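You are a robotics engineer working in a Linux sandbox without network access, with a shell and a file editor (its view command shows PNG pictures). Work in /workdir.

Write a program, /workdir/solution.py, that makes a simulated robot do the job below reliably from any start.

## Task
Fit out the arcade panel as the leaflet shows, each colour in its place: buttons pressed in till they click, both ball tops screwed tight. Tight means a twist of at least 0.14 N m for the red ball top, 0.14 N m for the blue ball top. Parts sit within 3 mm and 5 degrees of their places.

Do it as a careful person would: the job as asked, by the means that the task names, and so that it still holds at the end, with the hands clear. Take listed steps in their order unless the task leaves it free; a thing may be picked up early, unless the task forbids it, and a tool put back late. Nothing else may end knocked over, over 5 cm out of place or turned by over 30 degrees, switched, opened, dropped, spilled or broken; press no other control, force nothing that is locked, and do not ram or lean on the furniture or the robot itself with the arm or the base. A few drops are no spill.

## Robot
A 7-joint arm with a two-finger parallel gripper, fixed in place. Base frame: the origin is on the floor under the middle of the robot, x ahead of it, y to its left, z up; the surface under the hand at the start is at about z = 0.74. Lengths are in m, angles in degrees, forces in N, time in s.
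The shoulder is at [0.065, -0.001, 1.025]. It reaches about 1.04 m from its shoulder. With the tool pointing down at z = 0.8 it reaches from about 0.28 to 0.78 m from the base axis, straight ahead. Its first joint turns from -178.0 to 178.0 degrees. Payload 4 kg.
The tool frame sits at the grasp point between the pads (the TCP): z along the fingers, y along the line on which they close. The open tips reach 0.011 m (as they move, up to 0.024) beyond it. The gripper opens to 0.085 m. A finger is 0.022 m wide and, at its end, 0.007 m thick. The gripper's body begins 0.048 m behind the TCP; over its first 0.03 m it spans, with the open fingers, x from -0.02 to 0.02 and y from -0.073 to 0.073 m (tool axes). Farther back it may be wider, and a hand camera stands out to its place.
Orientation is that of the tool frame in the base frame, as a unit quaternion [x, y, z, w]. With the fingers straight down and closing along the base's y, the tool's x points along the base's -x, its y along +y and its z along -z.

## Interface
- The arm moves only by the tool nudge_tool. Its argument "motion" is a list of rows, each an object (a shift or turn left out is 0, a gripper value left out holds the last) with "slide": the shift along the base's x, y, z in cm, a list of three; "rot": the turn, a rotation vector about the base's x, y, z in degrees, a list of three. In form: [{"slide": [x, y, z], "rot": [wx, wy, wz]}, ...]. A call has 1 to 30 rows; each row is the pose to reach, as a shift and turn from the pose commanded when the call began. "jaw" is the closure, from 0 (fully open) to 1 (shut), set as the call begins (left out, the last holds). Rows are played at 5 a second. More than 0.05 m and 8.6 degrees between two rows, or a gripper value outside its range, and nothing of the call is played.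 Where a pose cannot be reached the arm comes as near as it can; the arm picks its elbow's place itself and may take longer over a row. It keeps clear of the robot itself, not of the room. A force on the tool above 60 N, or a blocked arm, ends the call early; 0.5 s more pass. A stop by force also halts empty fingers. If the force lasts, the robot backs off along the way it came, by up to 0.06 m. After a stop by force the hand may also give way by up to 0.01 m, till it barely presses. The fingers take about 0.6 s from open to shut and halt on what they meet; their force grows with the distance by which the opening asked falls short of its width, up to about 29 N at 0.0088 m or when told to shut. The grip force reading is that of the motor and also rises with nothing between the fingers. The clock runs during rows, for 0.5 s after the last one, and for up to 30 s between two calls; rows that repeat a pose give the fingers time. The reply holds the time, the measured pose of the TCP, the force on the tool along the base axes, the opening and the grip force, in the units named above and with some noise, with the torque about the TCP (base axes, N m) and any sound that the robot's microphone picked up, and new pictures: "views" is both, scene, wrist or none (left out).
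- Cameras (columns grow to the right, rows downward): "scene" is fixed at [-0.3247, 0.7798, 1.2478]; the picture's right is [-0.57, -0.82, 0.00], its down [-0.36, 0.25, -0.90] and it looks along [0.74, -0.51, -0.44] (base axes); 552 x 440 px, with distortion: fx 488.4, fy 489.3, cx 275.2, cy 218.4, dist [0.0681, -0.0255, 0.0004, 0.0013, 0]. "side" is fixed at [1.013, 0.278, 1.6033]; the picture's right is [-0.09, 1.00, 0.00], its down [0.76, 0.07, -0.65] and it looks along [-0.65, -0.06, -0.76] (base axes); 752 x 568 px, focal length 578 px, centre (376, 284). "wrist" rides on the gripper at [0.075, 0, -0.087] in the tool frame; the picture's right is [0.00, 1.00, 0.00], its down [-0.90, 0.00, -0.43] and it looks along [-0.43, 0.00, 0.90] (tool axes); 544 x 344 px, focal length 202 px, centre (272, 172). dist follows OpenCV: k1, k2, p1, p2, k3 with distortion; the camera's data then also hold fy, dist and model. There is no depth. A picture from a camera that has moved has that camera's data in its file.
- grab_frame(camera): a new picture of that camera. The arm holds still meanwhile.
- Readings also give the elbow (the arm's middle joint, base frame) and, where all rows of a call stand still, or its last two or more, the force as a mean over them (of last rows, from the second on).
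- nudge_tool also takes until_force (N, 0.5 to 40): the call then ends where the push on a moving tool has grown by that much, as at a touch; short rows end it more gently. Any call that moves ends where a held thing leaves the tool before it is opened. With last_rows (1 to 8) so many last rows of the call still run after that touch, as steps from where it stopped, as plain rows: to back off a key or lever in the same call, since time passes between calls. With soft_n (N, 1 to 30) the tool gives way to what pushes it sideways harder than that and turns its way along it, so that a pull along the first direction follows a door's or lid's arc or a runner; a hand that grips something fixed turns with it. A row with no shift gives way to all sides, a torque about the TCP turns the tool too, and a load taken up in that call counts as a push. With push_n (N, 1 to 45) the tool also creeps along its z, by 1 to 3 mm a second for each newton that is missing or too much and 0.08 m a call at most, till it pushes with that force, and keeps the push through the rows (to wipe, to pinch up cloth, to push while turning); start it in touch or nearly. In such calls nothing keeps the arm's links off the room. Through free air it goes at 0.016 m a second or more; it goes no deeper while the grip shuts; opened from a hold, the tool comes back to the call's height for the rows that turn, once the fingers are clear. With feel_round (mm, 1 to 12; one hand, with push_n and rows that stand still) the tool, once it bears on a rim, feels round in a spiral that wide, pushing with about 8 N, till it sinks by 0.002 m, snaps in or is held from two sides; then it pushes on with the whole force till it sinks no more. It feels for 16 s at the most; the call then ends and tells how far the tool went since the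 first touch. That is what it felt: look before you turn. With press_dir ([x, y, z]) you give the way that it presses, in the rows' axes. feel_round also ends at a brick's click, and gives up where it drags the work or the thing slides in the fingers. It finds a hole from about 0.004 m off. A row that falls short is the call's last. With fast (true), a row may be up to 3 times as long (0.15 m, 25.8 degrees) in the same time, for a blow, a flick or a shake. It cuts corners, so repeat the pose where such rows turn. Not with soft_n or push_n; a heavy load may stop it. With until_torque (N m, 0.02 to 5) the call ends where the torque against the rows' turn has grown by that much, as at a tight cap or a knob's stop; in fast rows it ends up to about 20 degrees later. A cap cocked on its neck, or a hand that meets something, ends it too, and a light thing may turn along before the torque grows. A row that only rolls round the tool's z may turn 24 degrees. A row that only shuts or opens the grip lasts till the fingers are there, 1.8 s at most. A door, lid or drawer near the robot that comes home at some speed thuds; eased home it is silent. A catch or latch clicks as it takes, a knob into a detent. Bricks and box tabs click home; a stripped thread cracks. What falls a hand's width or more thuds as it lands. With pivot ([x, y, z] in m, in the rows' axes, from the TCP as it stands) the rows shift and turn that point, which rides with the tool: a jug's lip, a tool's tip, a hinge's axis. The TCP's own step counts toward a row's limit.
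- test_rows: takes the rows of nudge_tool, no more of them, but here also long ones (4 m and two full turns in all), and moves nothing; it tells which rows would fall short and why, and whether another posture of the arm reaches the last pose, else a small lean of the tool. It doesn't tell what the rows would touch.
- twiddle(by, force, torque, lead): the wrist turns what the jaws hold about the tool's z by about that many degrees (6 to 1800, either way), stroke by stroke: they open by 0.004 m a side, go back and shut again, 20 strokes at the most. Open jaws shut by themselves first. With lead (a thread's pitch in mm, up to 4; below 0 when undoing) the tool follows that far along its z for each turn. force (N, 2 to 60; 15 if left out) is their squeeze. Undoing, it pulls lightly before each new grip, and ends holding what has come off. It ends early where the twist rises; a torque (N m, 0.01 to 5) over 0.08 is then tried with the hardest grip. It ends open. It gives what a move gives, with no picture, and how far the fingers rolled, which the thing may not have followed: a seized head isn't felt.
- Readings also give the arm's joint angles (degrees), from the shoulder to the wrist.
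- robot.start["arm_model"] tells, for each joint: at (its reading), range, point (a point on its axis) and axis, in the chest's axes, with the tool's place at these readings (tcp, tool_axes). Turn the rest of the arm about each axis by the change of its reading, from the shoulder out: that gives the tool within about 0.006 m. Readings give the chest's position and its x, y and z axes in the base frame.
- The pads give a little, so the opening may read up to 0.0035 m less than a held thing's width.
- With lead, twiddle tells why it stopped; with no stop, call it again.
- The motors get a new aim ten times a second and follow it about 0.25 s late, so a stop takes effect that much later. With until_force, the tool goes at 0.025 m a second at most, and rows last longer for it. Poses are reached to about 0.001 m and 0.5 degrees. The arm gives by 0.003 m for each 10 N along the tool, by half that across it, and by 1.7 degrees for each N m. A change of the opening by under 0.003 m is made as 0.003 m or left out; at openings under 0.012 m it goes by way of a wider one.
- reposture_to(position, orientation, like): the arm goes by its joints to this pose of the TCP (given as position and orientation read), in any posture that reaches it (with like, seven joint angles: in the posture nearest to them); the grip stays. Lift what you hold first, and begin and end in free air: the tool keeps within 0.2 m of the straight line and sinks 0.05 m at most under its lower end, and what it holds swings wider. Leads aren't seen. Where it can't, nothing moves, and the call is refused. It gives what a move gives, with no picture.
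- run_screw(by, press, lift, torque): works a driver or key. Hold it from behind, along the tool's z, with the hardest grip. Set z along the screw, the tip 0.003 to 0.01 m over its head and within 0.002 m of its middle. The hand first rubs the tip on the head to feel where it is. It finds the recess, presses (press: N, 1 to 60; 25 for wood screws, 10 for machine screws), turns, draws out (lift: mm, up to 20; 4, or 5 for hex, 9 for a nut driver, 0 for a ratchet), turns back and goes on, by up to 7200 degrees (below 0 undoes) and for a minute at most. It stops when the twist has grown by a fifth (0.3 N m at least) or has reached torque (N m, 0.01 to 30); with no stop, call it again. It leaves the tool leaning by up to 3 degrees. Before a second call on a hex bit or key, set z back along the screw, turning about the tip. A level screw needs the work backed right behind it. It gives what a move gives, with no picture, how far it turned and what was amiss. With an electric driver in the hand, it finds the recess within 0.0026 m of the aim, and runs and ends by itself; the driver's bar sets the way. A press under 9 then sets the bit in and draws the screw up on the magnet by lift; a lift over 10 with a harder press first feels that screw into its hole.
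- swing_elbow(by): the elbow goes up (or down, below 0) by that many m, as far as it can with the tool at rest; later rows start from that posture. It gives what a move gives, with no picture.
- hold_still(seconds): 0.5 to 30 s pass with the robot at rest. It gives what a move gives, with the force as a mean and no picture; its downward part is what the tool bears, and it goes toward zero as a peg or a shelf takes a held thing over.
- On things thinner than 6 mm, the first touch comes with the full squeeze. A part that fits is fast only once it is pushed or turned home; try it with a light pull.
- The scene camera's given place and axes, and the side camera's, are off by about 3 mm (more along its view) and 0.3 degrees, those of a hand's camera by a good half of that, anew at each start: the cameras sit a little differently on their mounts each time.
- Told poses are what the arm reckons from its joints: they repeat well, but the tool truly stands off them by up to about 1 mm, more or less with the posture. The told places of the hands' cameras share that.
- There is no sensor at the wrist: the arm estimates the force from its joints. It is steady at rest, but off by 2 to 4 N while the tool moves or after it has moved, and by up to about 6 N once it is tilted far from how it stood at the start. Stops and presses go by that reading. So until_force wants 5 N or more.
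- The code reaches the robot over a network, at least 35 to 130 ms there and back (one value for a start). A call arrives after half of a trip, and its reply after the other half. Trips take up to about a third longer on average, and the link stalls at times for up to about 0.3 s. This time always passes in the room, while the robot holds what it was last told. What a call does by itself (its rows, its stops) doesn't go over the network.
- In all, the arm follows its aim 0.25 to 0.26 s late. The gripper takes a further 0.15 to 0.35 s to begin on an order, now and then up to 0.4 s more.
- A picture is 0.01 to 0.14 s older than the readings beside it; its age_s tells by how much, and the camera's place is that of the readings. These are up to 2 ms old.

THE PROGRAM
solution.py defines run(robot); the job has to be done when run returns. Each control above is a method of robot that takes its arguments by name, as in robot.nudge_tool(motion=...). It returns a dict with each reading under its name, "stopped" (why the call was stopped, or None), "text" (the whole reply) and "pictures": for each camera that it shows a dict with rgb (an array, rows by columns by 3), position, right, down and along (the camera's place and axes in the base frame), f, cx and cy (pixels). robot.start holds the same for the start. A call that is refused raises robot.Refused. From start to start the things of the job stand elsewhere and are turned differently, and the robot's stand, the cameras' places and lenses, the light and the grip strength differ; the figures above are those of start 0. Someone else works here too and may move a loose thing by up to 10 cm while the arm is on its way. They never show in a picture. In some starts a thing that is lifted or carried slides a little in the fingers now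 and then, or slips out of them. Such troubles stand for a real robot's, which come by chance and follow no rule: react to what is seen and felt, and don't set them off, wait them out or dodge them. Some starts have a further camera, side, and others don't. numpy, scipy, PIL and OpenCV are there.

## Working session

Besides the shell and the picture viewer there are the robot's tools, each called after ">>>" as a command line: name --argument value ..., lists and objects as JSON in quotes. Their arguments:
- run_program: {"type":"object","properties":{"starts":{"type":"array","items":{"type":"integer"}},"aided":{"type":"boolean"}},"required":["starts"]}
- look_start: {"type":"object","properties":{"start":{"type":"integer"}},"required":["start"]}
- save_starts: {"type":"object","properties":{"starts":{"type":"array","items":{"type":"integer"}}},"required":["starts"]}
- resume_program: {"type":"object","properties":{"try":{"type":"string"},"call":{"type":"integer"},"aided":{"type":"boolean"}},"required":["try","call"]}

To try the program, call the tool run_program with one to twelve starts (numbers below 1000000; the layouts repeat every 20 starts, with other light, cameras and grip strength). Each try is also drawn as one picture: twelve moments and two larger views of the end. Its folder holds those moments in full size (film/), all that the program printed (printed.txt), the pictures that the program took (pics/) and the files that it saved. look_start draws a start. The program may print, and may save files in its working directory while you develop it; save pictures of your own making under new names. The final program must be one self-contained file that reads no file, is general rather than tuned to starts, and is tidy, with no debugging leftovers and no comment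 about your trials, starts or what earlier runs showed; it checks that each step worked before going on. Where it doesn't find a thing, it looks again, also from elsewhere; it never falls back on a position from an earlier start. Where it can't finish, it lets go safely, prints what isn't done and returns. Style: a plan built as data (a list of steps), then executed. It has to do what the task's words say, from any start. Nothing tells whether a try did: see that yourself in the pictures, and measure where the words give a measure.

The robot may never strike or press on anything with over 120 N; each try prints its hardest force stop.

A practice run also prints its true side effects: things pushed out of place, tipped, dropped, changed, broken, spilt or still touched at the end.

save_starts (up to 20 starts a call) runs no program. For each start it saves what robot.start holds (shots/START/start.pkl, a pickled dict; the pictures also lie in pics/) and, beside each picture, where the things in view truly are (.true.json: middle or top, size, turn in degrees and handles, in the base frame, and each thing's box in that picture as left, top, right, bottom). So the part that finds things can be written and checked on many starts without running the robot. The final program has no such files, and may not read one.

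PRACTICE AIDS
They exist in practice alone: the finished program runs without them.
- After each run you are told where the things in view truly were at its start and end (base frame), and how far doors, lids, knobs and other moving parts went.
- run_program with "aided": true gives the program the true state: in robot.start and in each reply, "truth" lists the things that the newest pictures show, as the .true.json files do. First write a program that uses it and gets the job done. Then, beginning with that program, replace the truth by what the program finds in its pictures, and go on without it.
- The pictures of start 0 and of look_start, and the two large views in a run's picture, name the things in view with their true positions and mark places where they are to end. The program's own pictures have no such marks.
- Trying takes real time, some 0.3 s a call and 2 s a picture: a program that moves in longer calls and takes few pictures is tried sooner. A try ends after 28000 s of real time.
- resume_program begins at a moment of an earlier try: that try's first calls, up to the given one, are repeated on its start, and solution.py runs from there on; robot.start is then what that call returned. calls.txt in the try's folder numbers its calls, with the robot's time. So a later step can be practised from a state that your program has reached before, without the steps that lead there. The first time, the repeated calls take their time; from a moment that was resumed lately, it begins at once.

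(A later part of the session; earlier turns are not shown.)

View /workdir/pics/sheet_scene0.png

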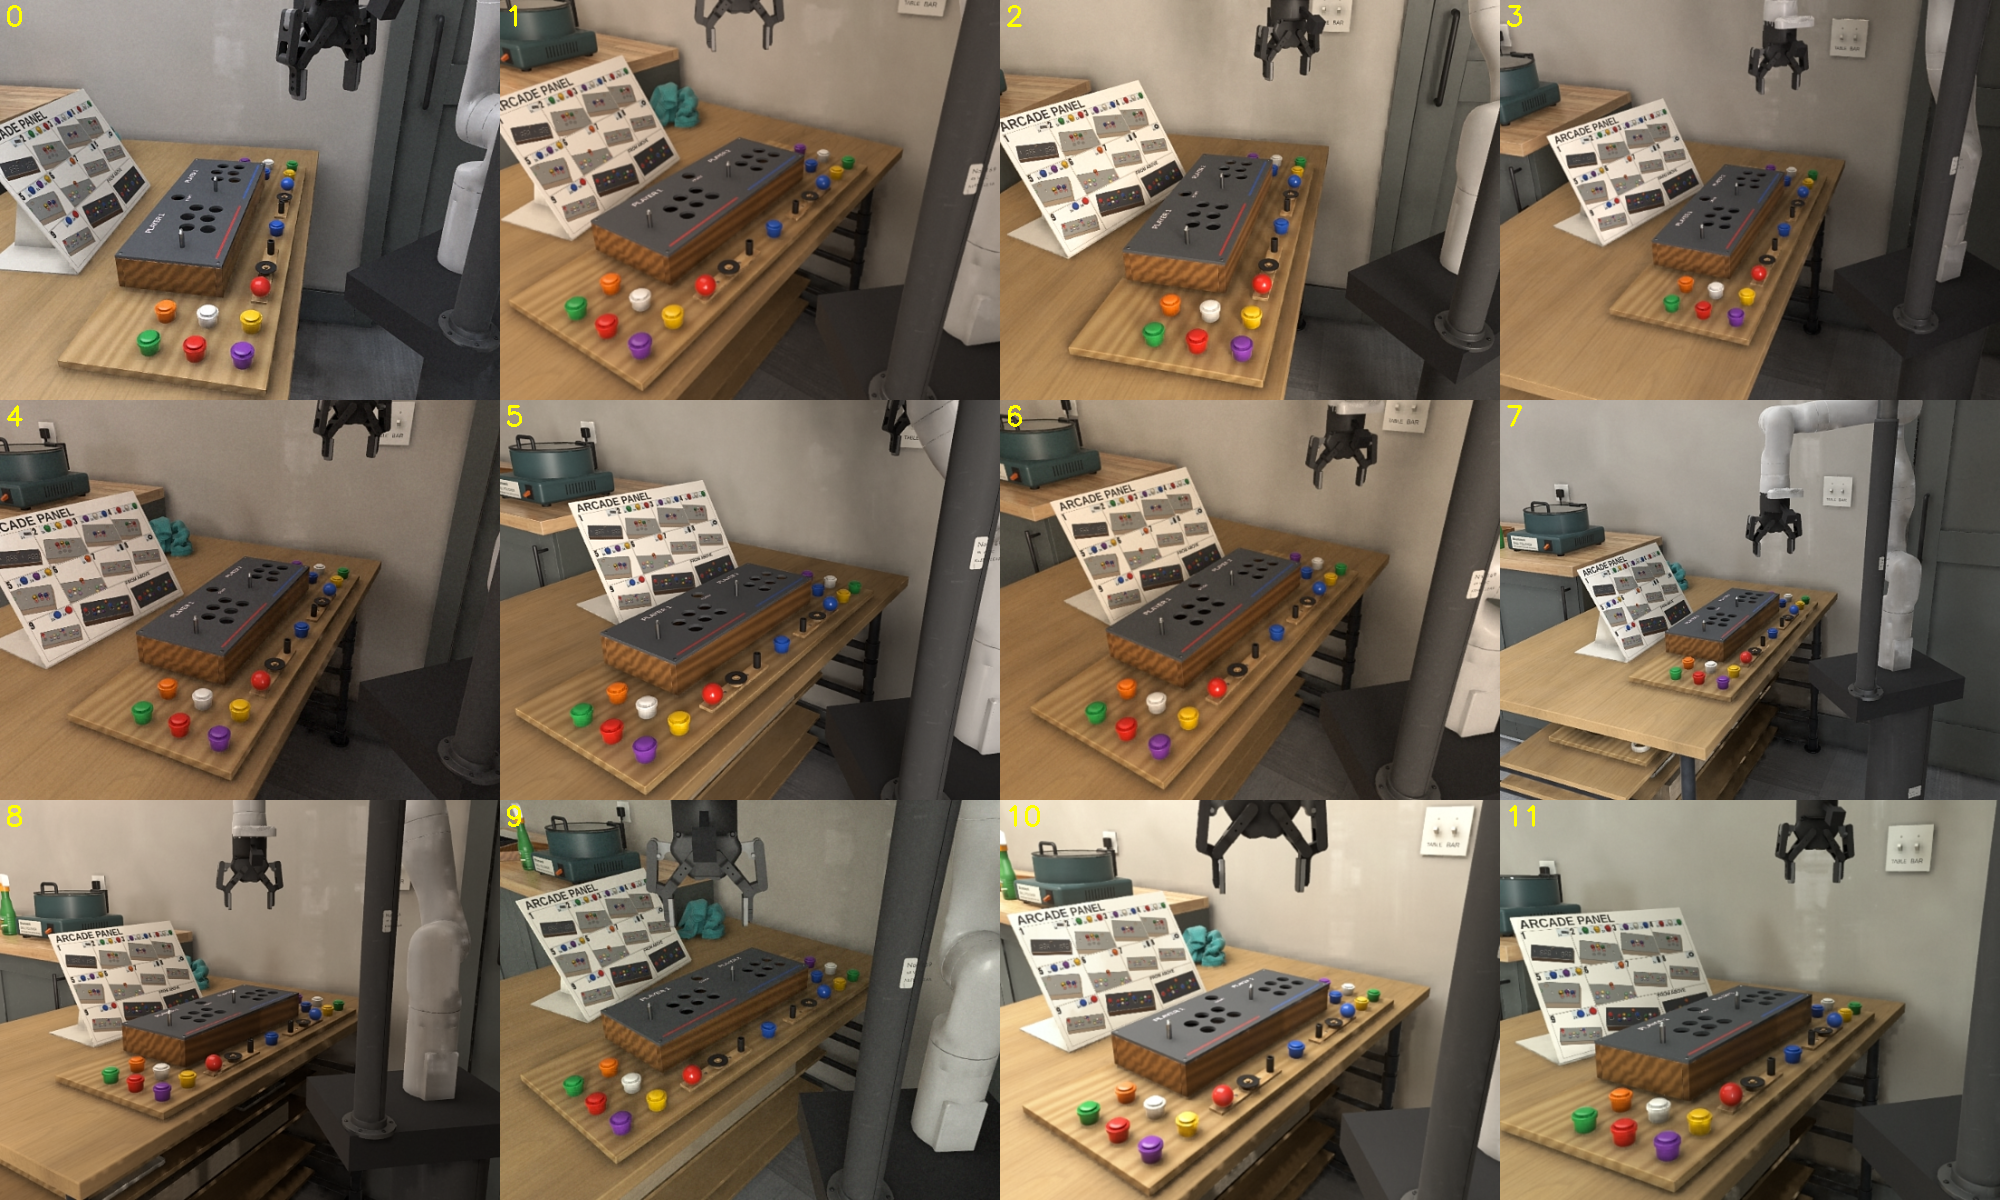

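View /workdir/pics/sheet_side0.png

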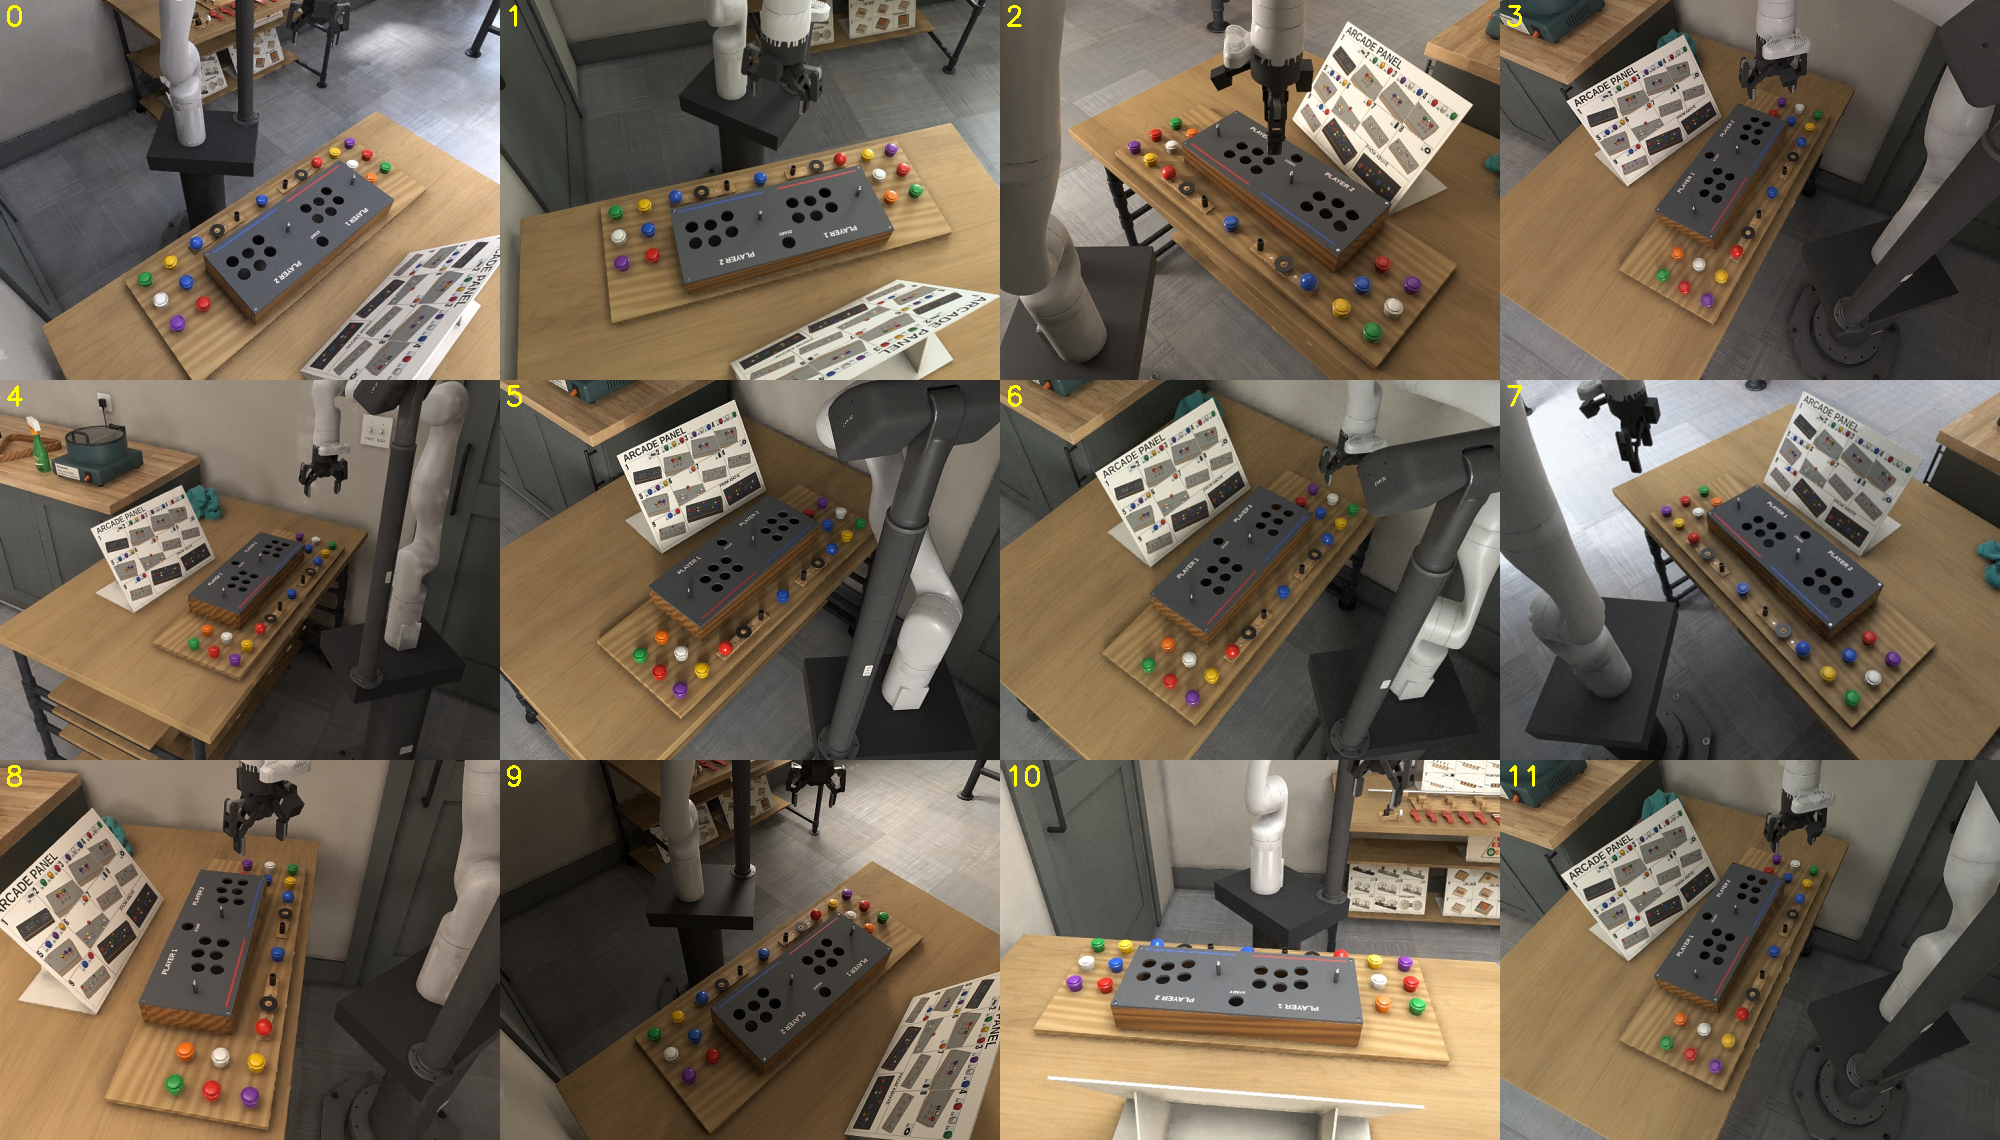

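```bash
cd /workdir; python3 -c "
import json,glob,numpy as np
for s in range(20):
    th={}
    for f in glob.glob(f'shots/{s}/pics/*.true.json'):
        for t in json.load(open(f))['things']:
            th[(t['name'],tuple(t['centre']))]=t
    sl=[t for t in th.values() if t['name']=='shaft sleeve']
    print(s,len(th),set(t['name'] for t in th.values()) if s<2 else '', [ (t['centre'],t['yaw']) for t in sl])
    if len(sl)==2:
        a,b=sorted([np.array(t['centre']) for t in sl],key=lambda p:-p[1])
        o=(a+b)/2; yaw=np.radians(sl[0]['yaw']); 
        u=(b-a)/np.linalg.norm(b-a); v=np.array([-u[1],u[0],0])
        print('    ',np.round(o,3),round(np.degrees(np.arctan2(u[1],u[0])),1),' '.join(f'{n[:3]}({1000*(np.array(c)-o)@u:.0f},{1000*(np.array(c)-o)@v:.0f})' for n,c in sorted(th,key=lambda k:(k[0],(np.array(k[1])-o)@u))))
"
```

```text
0 16 {'shaft sleeve', 'blue arcade button', 'yellow arcade button', 'green arcade button', 'white arcade button', 'purple arcade button', 'red arcade button', 'dust disc'} [([0.275, 0.316, 0.778], 45.0), ([0.401, 0.19, 0.778], 45.0)]
     [0.338 0.253 0.778] -45.0 blu(0,0) blu(300,72) dus(-155,-1) dus(155,-1) gre(-371,141) gre(370,2) pur(-371,1) pur(370,142) red(-370,71) red(300,141) sha(-89,-0) sha(89,0) whi(-301,71) whi(370,71) yel(-300,1) yel(300,1)
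1 16 {'shaft sleeve', 'blue arcade button', 'yellow arcade button', 'green arcade button', 'white arcade button', 'purple arcade button', 'red arcade button', 'dust disc'} [([0.275, 0.316, 0.778], 45.0), ([0.401, 0.19, 0.778], 45.0)]
     [0.338 0.253 0.778] -45.0 blu(0,0) blu(301,71) dus(-155,-1) dus(155,-1) gre(-370,142) gre(371,1) pur(-370,2) pur(371,141) red(-370,71) red(300,141) sha(-89,-0) sha(89,0) whi(-300,72) whi(370,71) yel(-300,1) yel(300,1)
2 16  [([0.275, 0.316, 0.778], 45.0), ([0.401, 0.19, 0.778], 45.0)]
     [0.338 0.253 0.778] -45.0 blu(0,0) blu(300,72) dus(-155,-1) dus(155,-1) gre(-371,141) gre(370,2) pur(-371,1) pur(370,142) red(-370,71) red(300,141) sha(-89,-0) sha(89,0) whi(-301,71) whi(370,71) yel(-300,1) yel(300,1)
3 16  [([0.275, 0.316, 0.778], 45.0), ([0.401, 0.19, 0.778], 45.0)]
     [0.338 0.253 0.778] -45.0 blu(0,0) blu(301,71) dus(-155,-1) dus(155,-1) gre(-370,142) gre(371,1) pur(-370,2) pur(371,141) red(-370,71) red(300,141) sha(-89,-0) sha(89,0) whi(-300,72) whi(370,71) yel(-300,1) yel(300,1)
4 16  [([0.275, 0.316, 0.778], 45.0), ([0.401, 0.19, 0.778], 45.0)]
     [0.338 0.253 0.778] -45.0 blu(0,0) blu(301,71) dus(-155,-1) dus(155,-1) gre(-370,142) gre(371,1) pur(-370,2) pur(371,141) red(-370,71) red(300,141) sha(-89,-0) sha(89,0) whi(-300,72) whi(370,71) yel(-300,1) yel(300,1)
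5 16  [([0.275, 0.316, 0.778], 45.0), ([0.401, 0.19, 0.778], 45.0)]
     [0.338 0.253 0.778] -45.0 blu(0,0) blu(300,72) dus(-155,-1) dus(155,-1) gre(-371,141) gre(370,2) pur(-371,1) pur(370,142) red(-370,71) red(300,141) sha(-89,-0) sha(89,0) whi(-301,71) whi(370,71) yel(-300,1) yel(300,1)
6 16  [([0.275, 0.316, 0.778], 45.0), ([0.401, 0.19, 0.778], 45.0)]
     [0.338 0.253 0.778] -45.0 blu(0,0) blu(301,71) dus(-155,-1) dus(155,-1) gre(-370,142) gre(371,1) pur(-370,2) pur(371,141) red(-370,71) red(300,141) sha(-89,-0) sha(89,0) whi(-300,72) whi(370,71) yel(-300,1) yel(300,1)
7 16  [([0.275, 0.316, 0.778], 45.0), ([0.401, 0.19, 0.778], 45.0)]
     [0.338 0.253 0.778] -45.0 blu(0,0) blu(301,71) dus(-155,-1) dus(155,-1) gre(-370,142) gre(371,1) pur(-370,2) pur(371,141) red(-370,71) red(300,141) sha(-89,-0) sha(89,0) whi(-300,72) whi(370,71) yel(-300,1) yel(300,1)
8 16  [([0.275, 0.316, 0.778], 45.0), ([0.401, 0.19, 0.778], 45.0)]
     [0.338 0.253 0.778] -45.0 blu(0,0) blu(300,72) dus(-155,-1) dus(155,-1) gre(-371,141) gre(370,2) pur(-371,1) pur(370,142) red(-370,71) red(300,141) sha(-89,-0) sha(89,0) whi(-301,71) whi(370,71) yel(-300,1) yel(300,1)
9 16  [([0.275, 0.316, 0.778], 45.0), ([0.401, 0.19, 0.778], 45.0)]
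     [0.338 0.253 0.778] -45.0 blu(0,0) blu(301,71) dus(-155,-1) dus(155,-1) gre(-370,142) gre(371,1) pur(-370,2) pur(371,141) red(-370,71) red(300,141) sha(-89,-0) sha(89,0) whi(-300,72) whi(370,71) yel(-300,1) yel(300,1)
10 16  [([0.275, 0.316, 0.778], 45.0), ([0.401, 0.19, 0.778], 45.0)]
     [0.338 0.253 0.778] -45.0 blu(0,0) blu(301,71) dus(-155,-1) dus(155,-1) gre(-370,142) gre(371,1) pur(-370,2) pur(371,141) red(-370,71) red(300,141) sha(-89,-0) sha(89,0) whi(-300,72) whi(370,71) yel(-300,1) yel(300,1)
11 16  [([0.275, 0.316, 0.778], 45.0), ([0.401, 0.19, 0.778], 45.0)]
     [0.338 0.253 0.778] -45.0 blu(0,0) blu(301,71) dus(-155,-1) dus(155,-1) gre(-370,142) gre(371,1) pur(-370,2) pur(371,141) red(-370,71) red(300,141) sha(-89,-0) sha(89,0) whi(-300,72) whi(370,71) yel(-300,1) yel(300,1)
12 16  [([0.275, 0.316, 0.778], 45.0), ([0.401, 0.19, 0.778], 45.0)]
     [0.338 0.253 0.778] -45.0 blu(0,0) blu(301,71) dus(-155,-1) dus(155,-1) gre(-370,142) gre(371,1) pur(-370,2) pur(371,141) red(-370,71) red(300,141) sha(-89,-0) sha(89,0) whi(-300,72) whi(370,71) yel(-300,1) yel(300,1)
13 16  [([0.275, 0.316, 0.778], 45.0), ([0.401, 0.19, 0.778], 45.0)]
     [0.338 0.253 0.778] -45.0 blu(0,0) blu(300,72) dus(-155,-1) dus(155,-1) gre(-371,141) gre(370,2) pur(-371,1) pur(370,142) red(-370,71) red(300,141) sha(-89,-0) sha(89,0) whi(-301,71) whi(370,71) yel(-300,1) yel(300,1)
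14 16  [([0.275, 0.316, 0.778], 45.0), ([0.401, 0.19, 0.778], 45.0)]
     [0.338 0.253 0.778] -45.0 blu(0,0) blu(301,71) dus(-155,-1) dus(155,-1) gre(-370,142) gre(371,1) pur(-370,2) pur(371,141) red(-370,71) red(300,141) sha(-89,-0) sha(89,0) whi(-300,72) whi(370,71) yel(-300,1) yel(300,1)
15 16  [([0.275, 0.316, 0.778], 45.0), ([0.401, 0.19, 0.778], 45.0)]
     [0.338 0.253 0.778] -45.0 blu(0,0) blu(301,71) dus(-155,-1) dus(155,-1) gre(-370,142) gre(371,1) pur(-370,2) pur(371,141) red(-370,71) red(300,141) sha(-89,-0) sha(89,0) whi(-300,72) whi(370,71) yel(-300,1) yel(300,1)
16 16  [([0.275, 0.316, 0.778], 45.0), ([0.401, 0.19, 0.778], 45.0)]
     [0.338 0.253 0.778] -45.0 blu(0,0) blu(300,72) dus(-155,-1) dus(155,-1) gre(-371,141) gre(370,2) pur(-371,1) pur(370,142) red(-370,71) red(300,141) sha(-89,-0) sha(89,0) whi(-301,71) whi(370,71) yel(-300,1) yel(300,1)
17 16  [([0.275, 0.316, 0.778], 45.0), ([0.401, 0.19, 0.778], 45.0)]
     [0.338 0.253 0.778] -45.0 blu(0,0) blu(301,71) dus(-155,-1) dus(155,-1) gre(-370,142) gre(371,1) pur(-370,2) pur(371,141) red(-370,71) red(300,141) sha(-89,-0) sha(89,0) whi(-300,72) whi(370,71) yel(-300,1) yel(300,1)
18 16  [([0.275, 0.316, 0.778], 45.0), ([0.401, 0.19, 0.778], 45.0)]
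     [0.338 0.253 0.778] -45.0 blu(0,0) blu(301,71) dus(-155,-1) dus(155,-1) gre(-370,142) gre(371,1) pur(-370,2) pur(371,141) red(-370,71) red(300,141) sha(-89,-0) sha(89,0) whi(-300,72) whi(370,71) yel(-300,1) yel(300,1)
19 16  [([0.275, 0.316, 0.778], 45.0), ([0.401, 0.19, 0.778], 45.0)]
     [0.338 0.253 0.778] -45.0 blu(0,0) blu(301,71) dus(-155,-1) dus(155,-1) gre(-370,142) gre(371,1) pur(-370,2) pur(371,141) red(-370,71) red(300,141) sha(-89,-0) sha(89,0) whi(-300,72) whi(370,71) yel(-300,1) yel(300,1)
```

View /workdir/pics/sheet_side1.png

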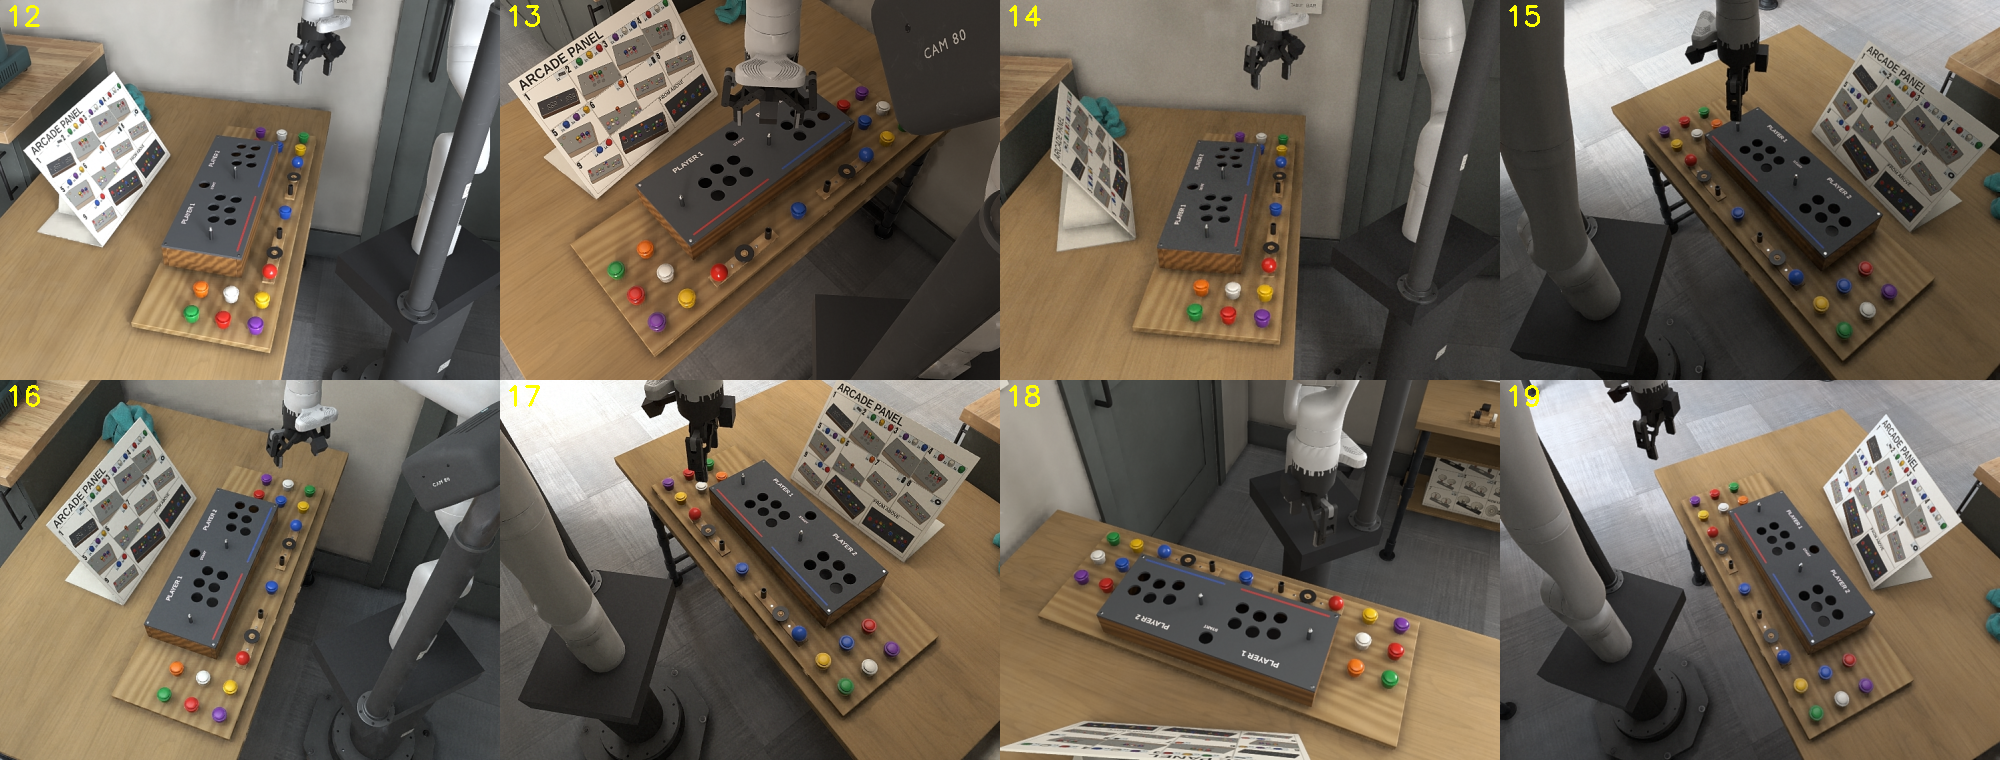

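View /workdir/pics/sheet_wrist0.png

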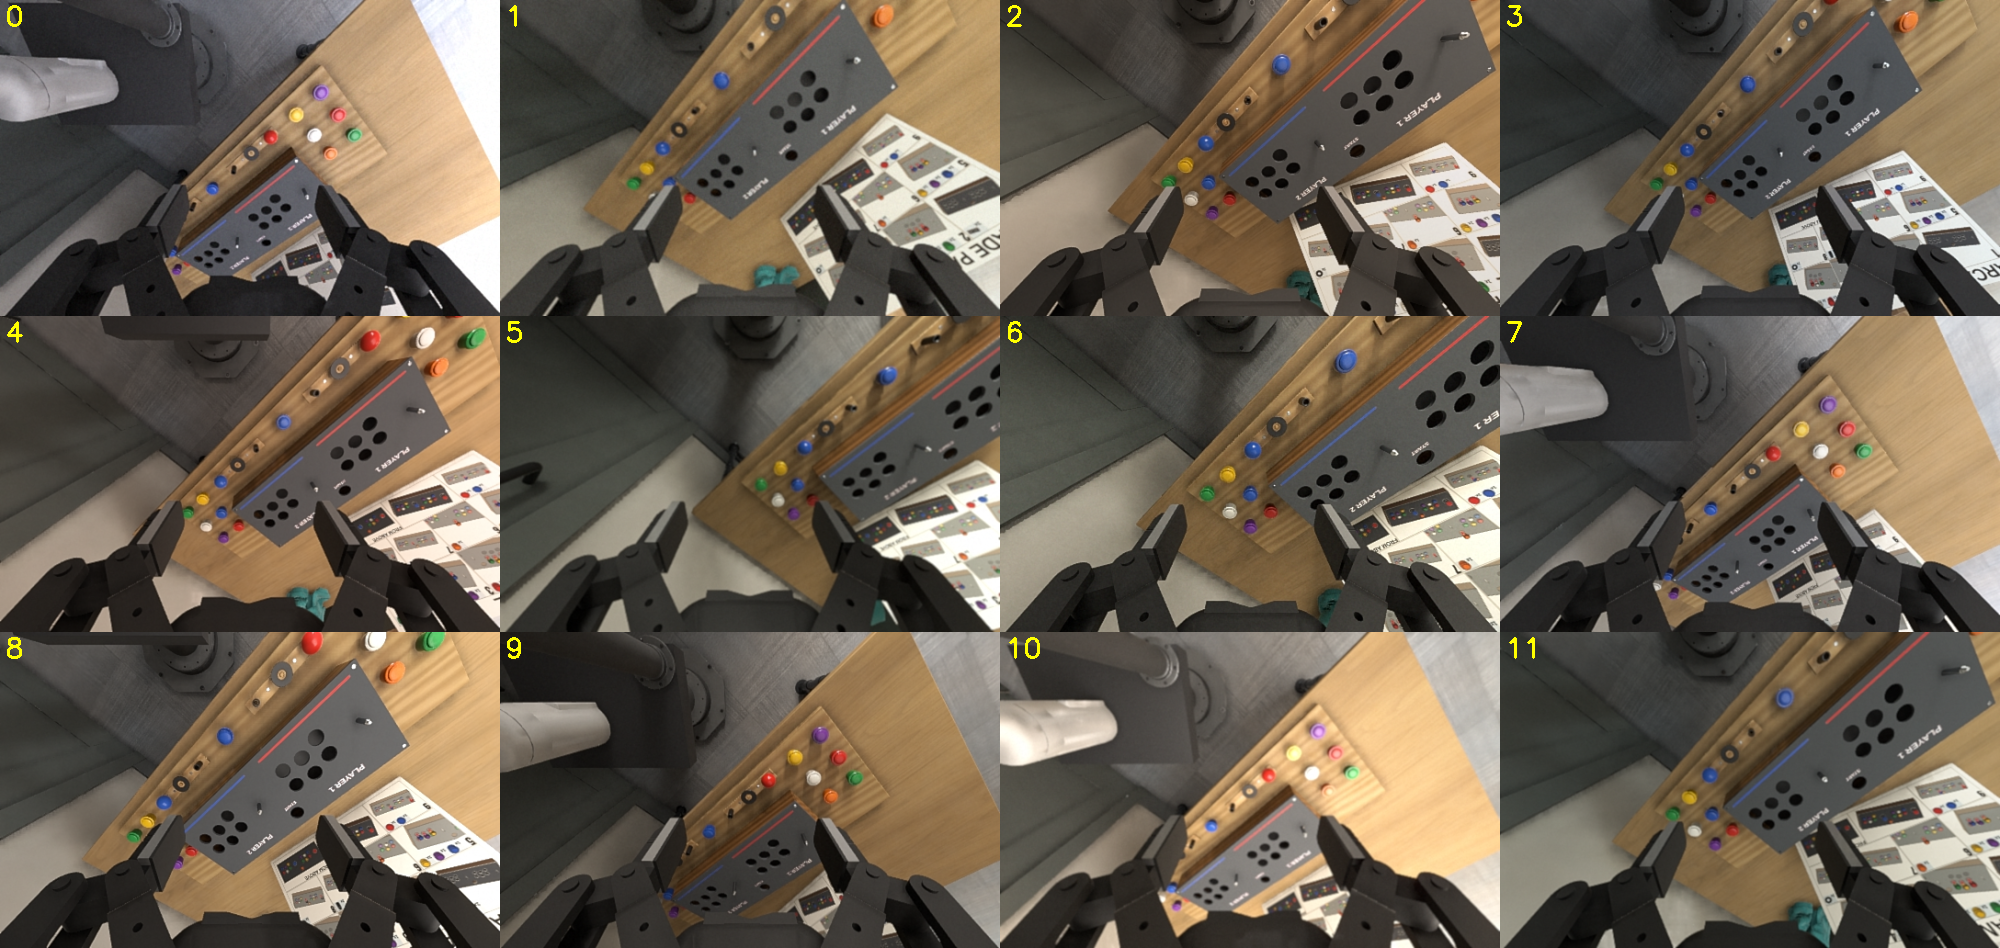

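```bash
cd /workdir; python3 -c "
import cv2,numpy as np
a=cv2.imread('shots/13/pics/000_side.png')[0:310,0:350]
b=cv2.imread('shots/5/pics/000_side.png')[20:280,160:420]
a=cv2.resize(a,None,fx=3,fy=3,interpolation=cv2.INTER_CUBIC)
b=cv2.resize(b,(930,930),interpolation=cv2.INTER_CUBIC)
cv2.imwrite('pics/leaf.png',np.hstack([a,b]))
"
```

```text
(no output)
```

View /workdir/pics/leaf.png

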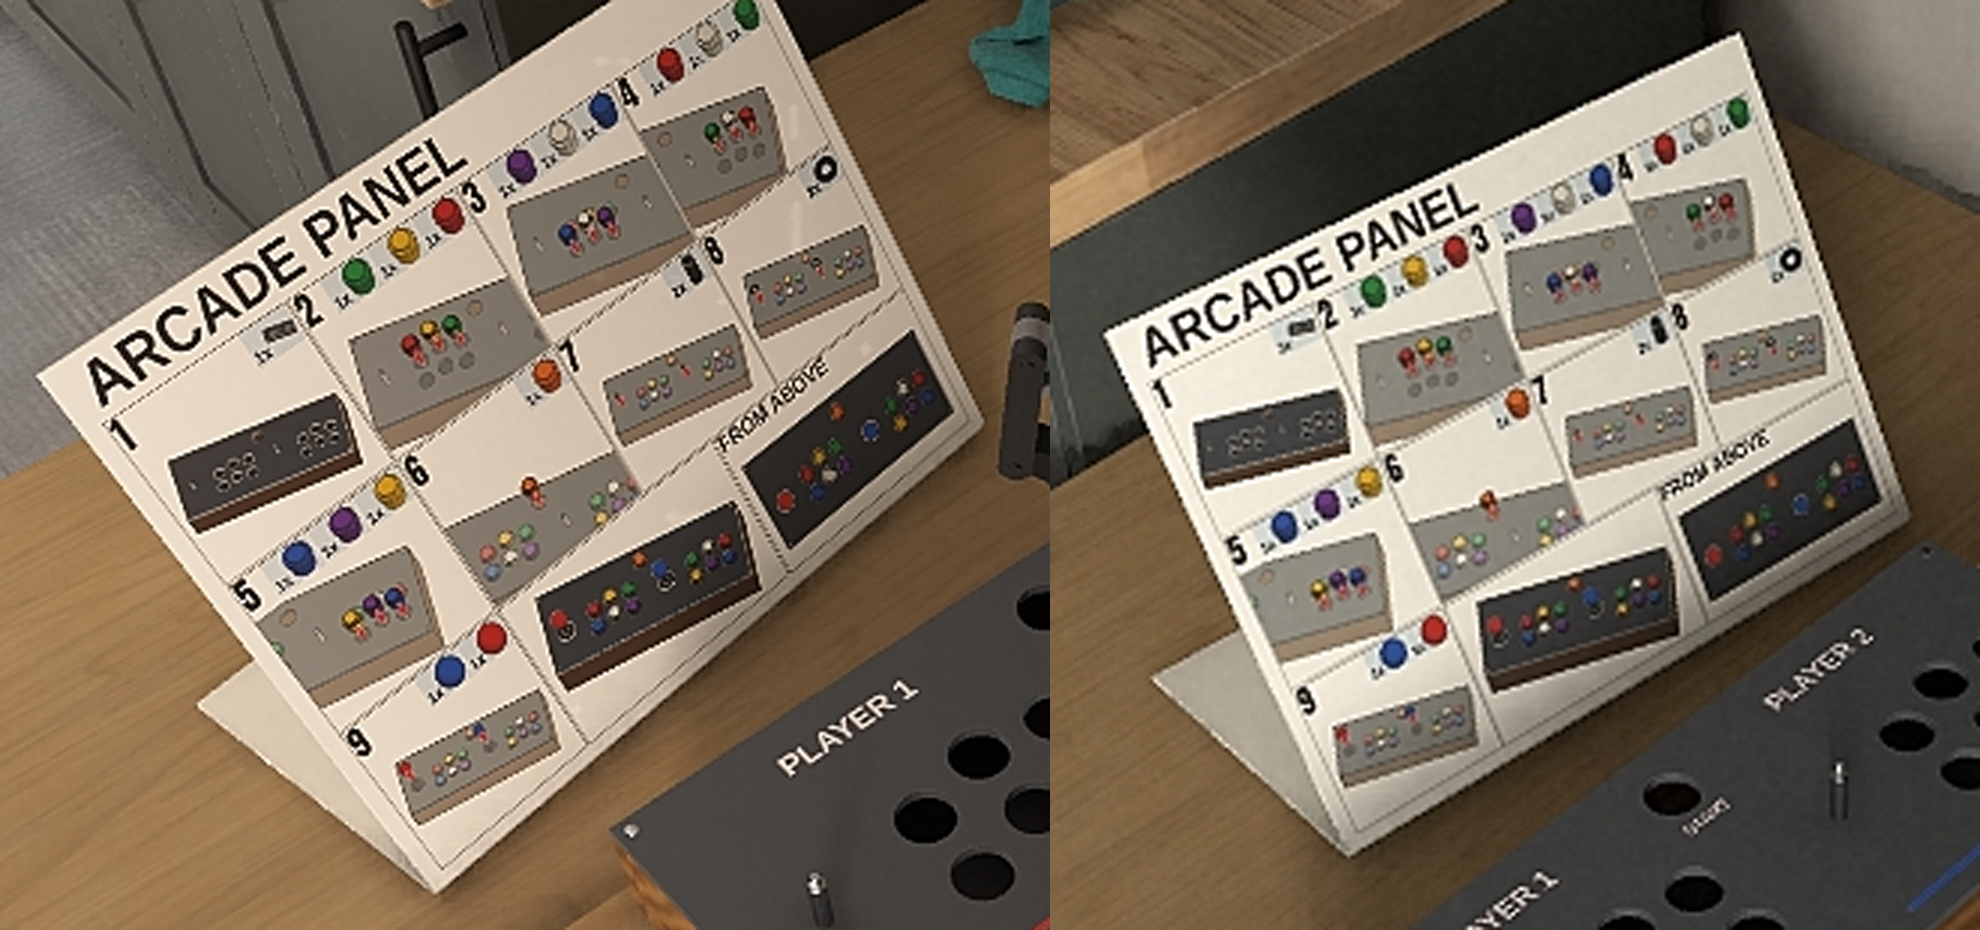

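```bash
mkdir -p /workdir/dev; cd /workdir; cat > dev/base.py <<'E'
import numpy as np, cv2, pickle, time
from scipy.spatial.transform import Rotation as Rot

def down(yaw, tilt=0.0):
    """tool pointing down; yaw: direction (deg) in which the camera looks out; tilt: fingers swing outwards"""
    return Rot.from_euler('z', yaw, degrees=True) * Rot.from_euler('y', -tilt, degrees=True) * Rot.from_quat([0, 1, 0, 0])

class Arm:
    def __init__(self, robot):
        self.robot = robot
        self.r = robot.start
        self.sync()
        self.n = 0
        self.shots = []
    def sync(self):
        self.p = np.array(self.r['position'], float)
        self.R = Rot.from_quat(self.r['orientation'])
    def log(self, tag):
        r = self.r
        print(tag, 't=%.1f' % r['time'], 'p', r['position'], 'err', np.round((np.array(r['position']) - self.p) * 1000, 1), 'rerr', np.round((Rot.from_quat(r['orientation'])*self.R.inv()).as_rotvec(degrees=True),2), 'F', r['contact_force'], 'T', r['wrist_torque'], 'open', r['opening'], 'gf', r['grasp_force'], 'stop', r['stopped'], 'J', r['joint angles'])
    def move(self, p=None, R=None, step=0.04, turn=8.0, hold=0, tag='', **kw):
        p = self.p if p is None else np.array(p, float)
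        R = self.R if R is None else R
        d = p - self.p
        w = (R * self.R.inv()).as_rotvec(degrees=True)
        n = int(max(1, np.ceil(np.linalg.norm(d) / step), np.ceil(np.linalg.norm(w) / turn)))
        n = min(n, 30 - hold)
        rows = [dict(slide=list(map(float, d * 100 * k / n)), rot=list(map(float, w * k / n))) for k in range(1, n + 1)]
        rows += [dict(rows[-1]) for _ in range(hold)]
        if 'jaw' in kw:
            j = kw.pop('jaw')
            for row in rows: row['jaw'] = j
        self.r = self.robot.nudge_tool(motion=rows, **kw)
        self.p, self.R = p, R
        self.log(tag)
        if self.r['stopped']:
            print(self.r['text'])
            self.sync()
        return self.r
    def snap(self, name, cam='wrist'):
        r = self.robot.grab_frame(camera=cam)
        self.shots.append(dict(name=name, pic=r['pictures'][cam], position=self.r['position'], orientation=self.r['orientation'], opening=self.r['opening'], truth=r.get('truth')))
        pickle.dump(self.shots, open('shots.pkl', 'wb'))
        return r['pictures'][cam]
O = np.array([0.338, 0.253, 0.0]); U = np.array([1, -1, 0]) / 2 ** .5; V = np.array([1, 1, 0]) / 2 ** .5; Z = np.array([0, 0, 1.0])
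def B(u, v, z): return O + U * u + V * v + Z * z
E
cat > dev/e1.py <<'E'
def run(robot):
    a = Arm(robot)
    print(robot.start.get('truth'))
    a.move(B(0, 0.10, 1.10), down(45), hold=1)
    print(a.r['text']); print(a.r.keys())
    a.snap('high')
    a.move(B(0, 0.12, 1.05), down(45, -25), hold=1); a.snap('highvert')
    for u in (-0.33, -0.13, 0.13, 0.33):
        a.move(B(u, 0.09, 0.90), down(45), hold=1); a.snap('mid%g' % u)
    for u in (0.155, 0, -0.155):
        a.move(B(u, 0.0, 0.86), down(45), hold=1); a.snap('row%g' % u)
    a.move(B(0, 0.12, 1.0), down(45), hold=1)
    a.move(B(0, 0.22, 0.98), down(45, 30), hold=1); a.snap('leaf')
    a.move(B(0.08, 0.27, 0.93), down(45, 20), hold=1); a.snap('leaf2')
    a.move(B(-0.08, 0.27, 0.93), down(45, 20), hold=1); a.snap('leaf3')
    a.move(B(0, 0.10, 1.10), down(45), hold=1)
E
cat dev/base.py dev/e1.py > solution.py
```

```text
(no output)
```

>>> run_program --starts '[0]' --aided true

```text
start 0: the program ran to its end; ended at 29 s after 26 calls; force stops 0; side effects: none; picture: runs/002_start0/film.png
truly, at the start (base frame, m): shaft sleeve middle [0.275, 0.316, 0.778], turned 45.0 degrees; dust disc middle [0.228, 0.362, 0.774], turned 45.0 degrees; shaft sleeve middle [0.401, 0.19, 0.778], turned 45.0 degrees; dust disc middle [0.447, 0.143, 0.774], turned 45.0 degrees; red arcade button middle [0.65, 0.141, 0.771], turned 45.0 degrees; yellow arcade button middle [0.551, 0.042, 0.771], turned 45.0 degrees; green arcade button middle [0.601, -0.007, 0.771], turned 45.0 degrees; blue arcade button middle [0.338, 0.253, 0.771], turned 45.0 degrees; white arcade button middle [0.65, 0.042, 0.771], turned 45.0 degrees; purple arcade button middle [0.077, 0.516, 0.771], turned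 45.0 degrees; green arcade button middle [0.176, 0.615, 0.771], turned 45.0 degrees; white arcade button middle [0.176, 0.516, 0.771], turned 45.0 degrees; red arcade button middle [0.127, 0.565, 0.771], turned 45.0 degrees; yellow arcade button middle [0.127, 0.466, 0.771], turned 45.0 degrees; purple arcade button middle [0.7, 0.092, 0.771], turned 45.0 degrees; blue arcade button middle [0.601, 0.092, 0.771], turned 45.0 degrees
truly, at the end (base frame, m): shaft sleeve middle [0.275, 0.316, 0.778], turned 45.0 degrees; dust disc middle [0.228, 0.362, 0.774], turned 45.0 degrees; shaft sleeve middle [0.401, 0.19, 0.778], turned 45.0 degrees; dust disc middle [0.447, 0.143, 0.774], turned 45.0 degrees; red arcade button middle [0.65, 0.141, 0.771], turned 45.0 degrees; yellow arcade button middle [0.551, 0.042, 0.771], turned 45.0 degrees; green arcade button middle [0.601, -0.007, 0.771], turned 45.0 degrees; blue arcade button middle [0.338, 0.253, 0.771], turned 45.0 degrees; white arcade button middle [0.65, 0.042, 0.771], turned 45.0 degrees; purple arcade button middle [0.077, 0.516, 0.771], turned 45.0 degrees; green arcade button middle [0.176, 0.615, 0.771], turned 45.0 degrees; white arcade button middle [0.176, 0.516, 0.771], turned 45.0 degrees; red arcade button middle [0.127, 0.565, 0.771], turned 45.0 degrees; yellow arcade button middle [0.127, 0.466, 0.771], turned 45.0 degrees; purple arcade button middle [0.7, 0.092, 0.771], turned 45.0 degrees; blue arcade button middle [0.601, 0.092, 0.771], turned 45.0 degrees
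5 -1.46  0.03] F [0.6, 0.7, 0.4] T [-0.13, 0.03, 0.06] open 0.0851 gf 0.1 stop None J [37.2, 47.0, -18.9, 40.3, 11.9, 117.1, 175.2]
 t=7.2 p [0.1666, 0.5489, 0.9023] err [-1.7 -1.1  2.3] rerr [ 0.95 -1.1   0.18] F [1.7, -0.6, -0.8] T [0.16, 0.34, 0.08] open 0.0851 gf 0.0 stop None J [68.7, 41.6, -19.7, 75.4, 15.5, 64.4, 134.9]
 t=9.3 p [0.3076, 0.4071, 0.9031] err [-2.1 -1.5  3.1] rerr [ 1.25 -1.22 -0.18] F [0.8, 1.1, -1.5] T [-0.14, 0.19, 0.16] open 0.0851 gf 0.0 stop None J [45.0, 31.6, -21.0, 94.2, 13.9, 55.1, 154.0]
 t=11.6 p [0.4925, 0.2229, 0.9028] err [-1.1 -1.8  2.8] rerr [ 1.25 -1.22 -0.18] F [2.0, 1.3, -0.5] T [-0.26, 0.31, 0.22] open 0.0851 gf 0.1 stop None J [-1.0, 39.3, -46.2, 91.5, 31.2, 61.0, 171.4]
 t=13.9 p [0.6333, 0.0822, 0.903] err [-1.7 -1.1  3. ] rerr [ 1.25 -1.22 -0.18] F [1.7, 0.9, -0.8] T [-0.12, 0.34, 0.12] open 0.0851 gf 0.0 stop None J [-21.7, 73.6, -95.0, 69.4, 76.3, 98.6, 175.2]
 t=16.0 p [0.4459, 0.1424, 0.8627] err [-1.7 -1.   2.7] rerr [ 1.14 -1.26 -0.18] F [1.6, -0.5, -0.7] T [-0.01, 0.4, 0.01] open 0.0851 gf 0.1 stop None J [-24.7, 71.7, -97.1, 108.8, 71.6, 89.3, 139.4]
 t=17.7 p [0.3355, 0.2518, 0.8625] err [-2.5 -1.2  2.5] rerr [ 0.99 -1.2  -0.18] F [1.2, -0.4, -0.3] T [0.08, 0.31, 0.06] open 0.0851 gf 0.1 stop None J [-5.1, 66.8, -95.2, 115.8, 68.4, 84.0, 114.1]
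 t=19.4 p [0.2264, 0.362, 0.8628] err [-2.  -0.6  2.8] rerr [ 1.14 -1.26 -0.18] F [1.5, 0.0, -0.1] T [0.01, 0.31, 0.14] open 0.0851 gf 0.1 stop None J [19.6, 63.4, -89.6, 111.1, 66.8, 80.3, 96.0]
 t=21.7 p [0.4215, 0.3366, 1.0027] err [-1.4 -1.3  2.7] rerr [ 1.1  -1.16 -0.18] F [0.6, 0.1, 0.1] T [0.07, 0.15, 0.14] open 0.0851 gf 0.1 stop None J [5.8, 60.0, -98.0, 79.3, 62.5, 101.0, 134.6]
 t=23.3 p [0.4921, 0.4071, 0.9832] err [-1.5 -1.5  3.2] rerr [ 0.99 -1.12 -0.05] F [1.6, -0.5, 0.1] T [0.09, 0.19, 0.19] open 0.0851 gf 0.1 stop None J [-0.5, 62.5, -97.2, 97.1, 87.8, 75.0, 123.1]
 t=24.8 p [0.5841, 0.3857, 0.9324] err [-1.4 -1.7  2.4] rerr [ 1.29 -1.19  0.15] F [0.7, -0.9, -1.3] T [0.29, 0.25, 0.27] open 0.0851 gf 0.1 stop None J [1.3, 70.4, -93.7, 77.3, 84.0, 79.8, 144.4]
 t=26.8 p [0.4709, 0.4997, 0.9333] err [-1.5 -0.8  3.3] rerr [ 1.35 -1.28  0.04] F [2.4, 0.0, -2.4] T [0.19, 0.31, 0.25] open 0.0851 gf 0.2 stop None J [18.0, 67.7, -90.1, 78.4, 85.5, 81.1, 127.1]
 t=29.1 p [0.4074, 0.3225, 1.1028] err [-1.3 -1.2  2.8] rerr [ 1.29 -1.32  0.03] F [0.8, 0.0, 0.2] T [-0.08, 0.35, 0.2] open 0.0851 gf 0.1 stop None J [5.8, 47.6, -94.6, 68.8, 51.7, 106.0, 142.7]
```

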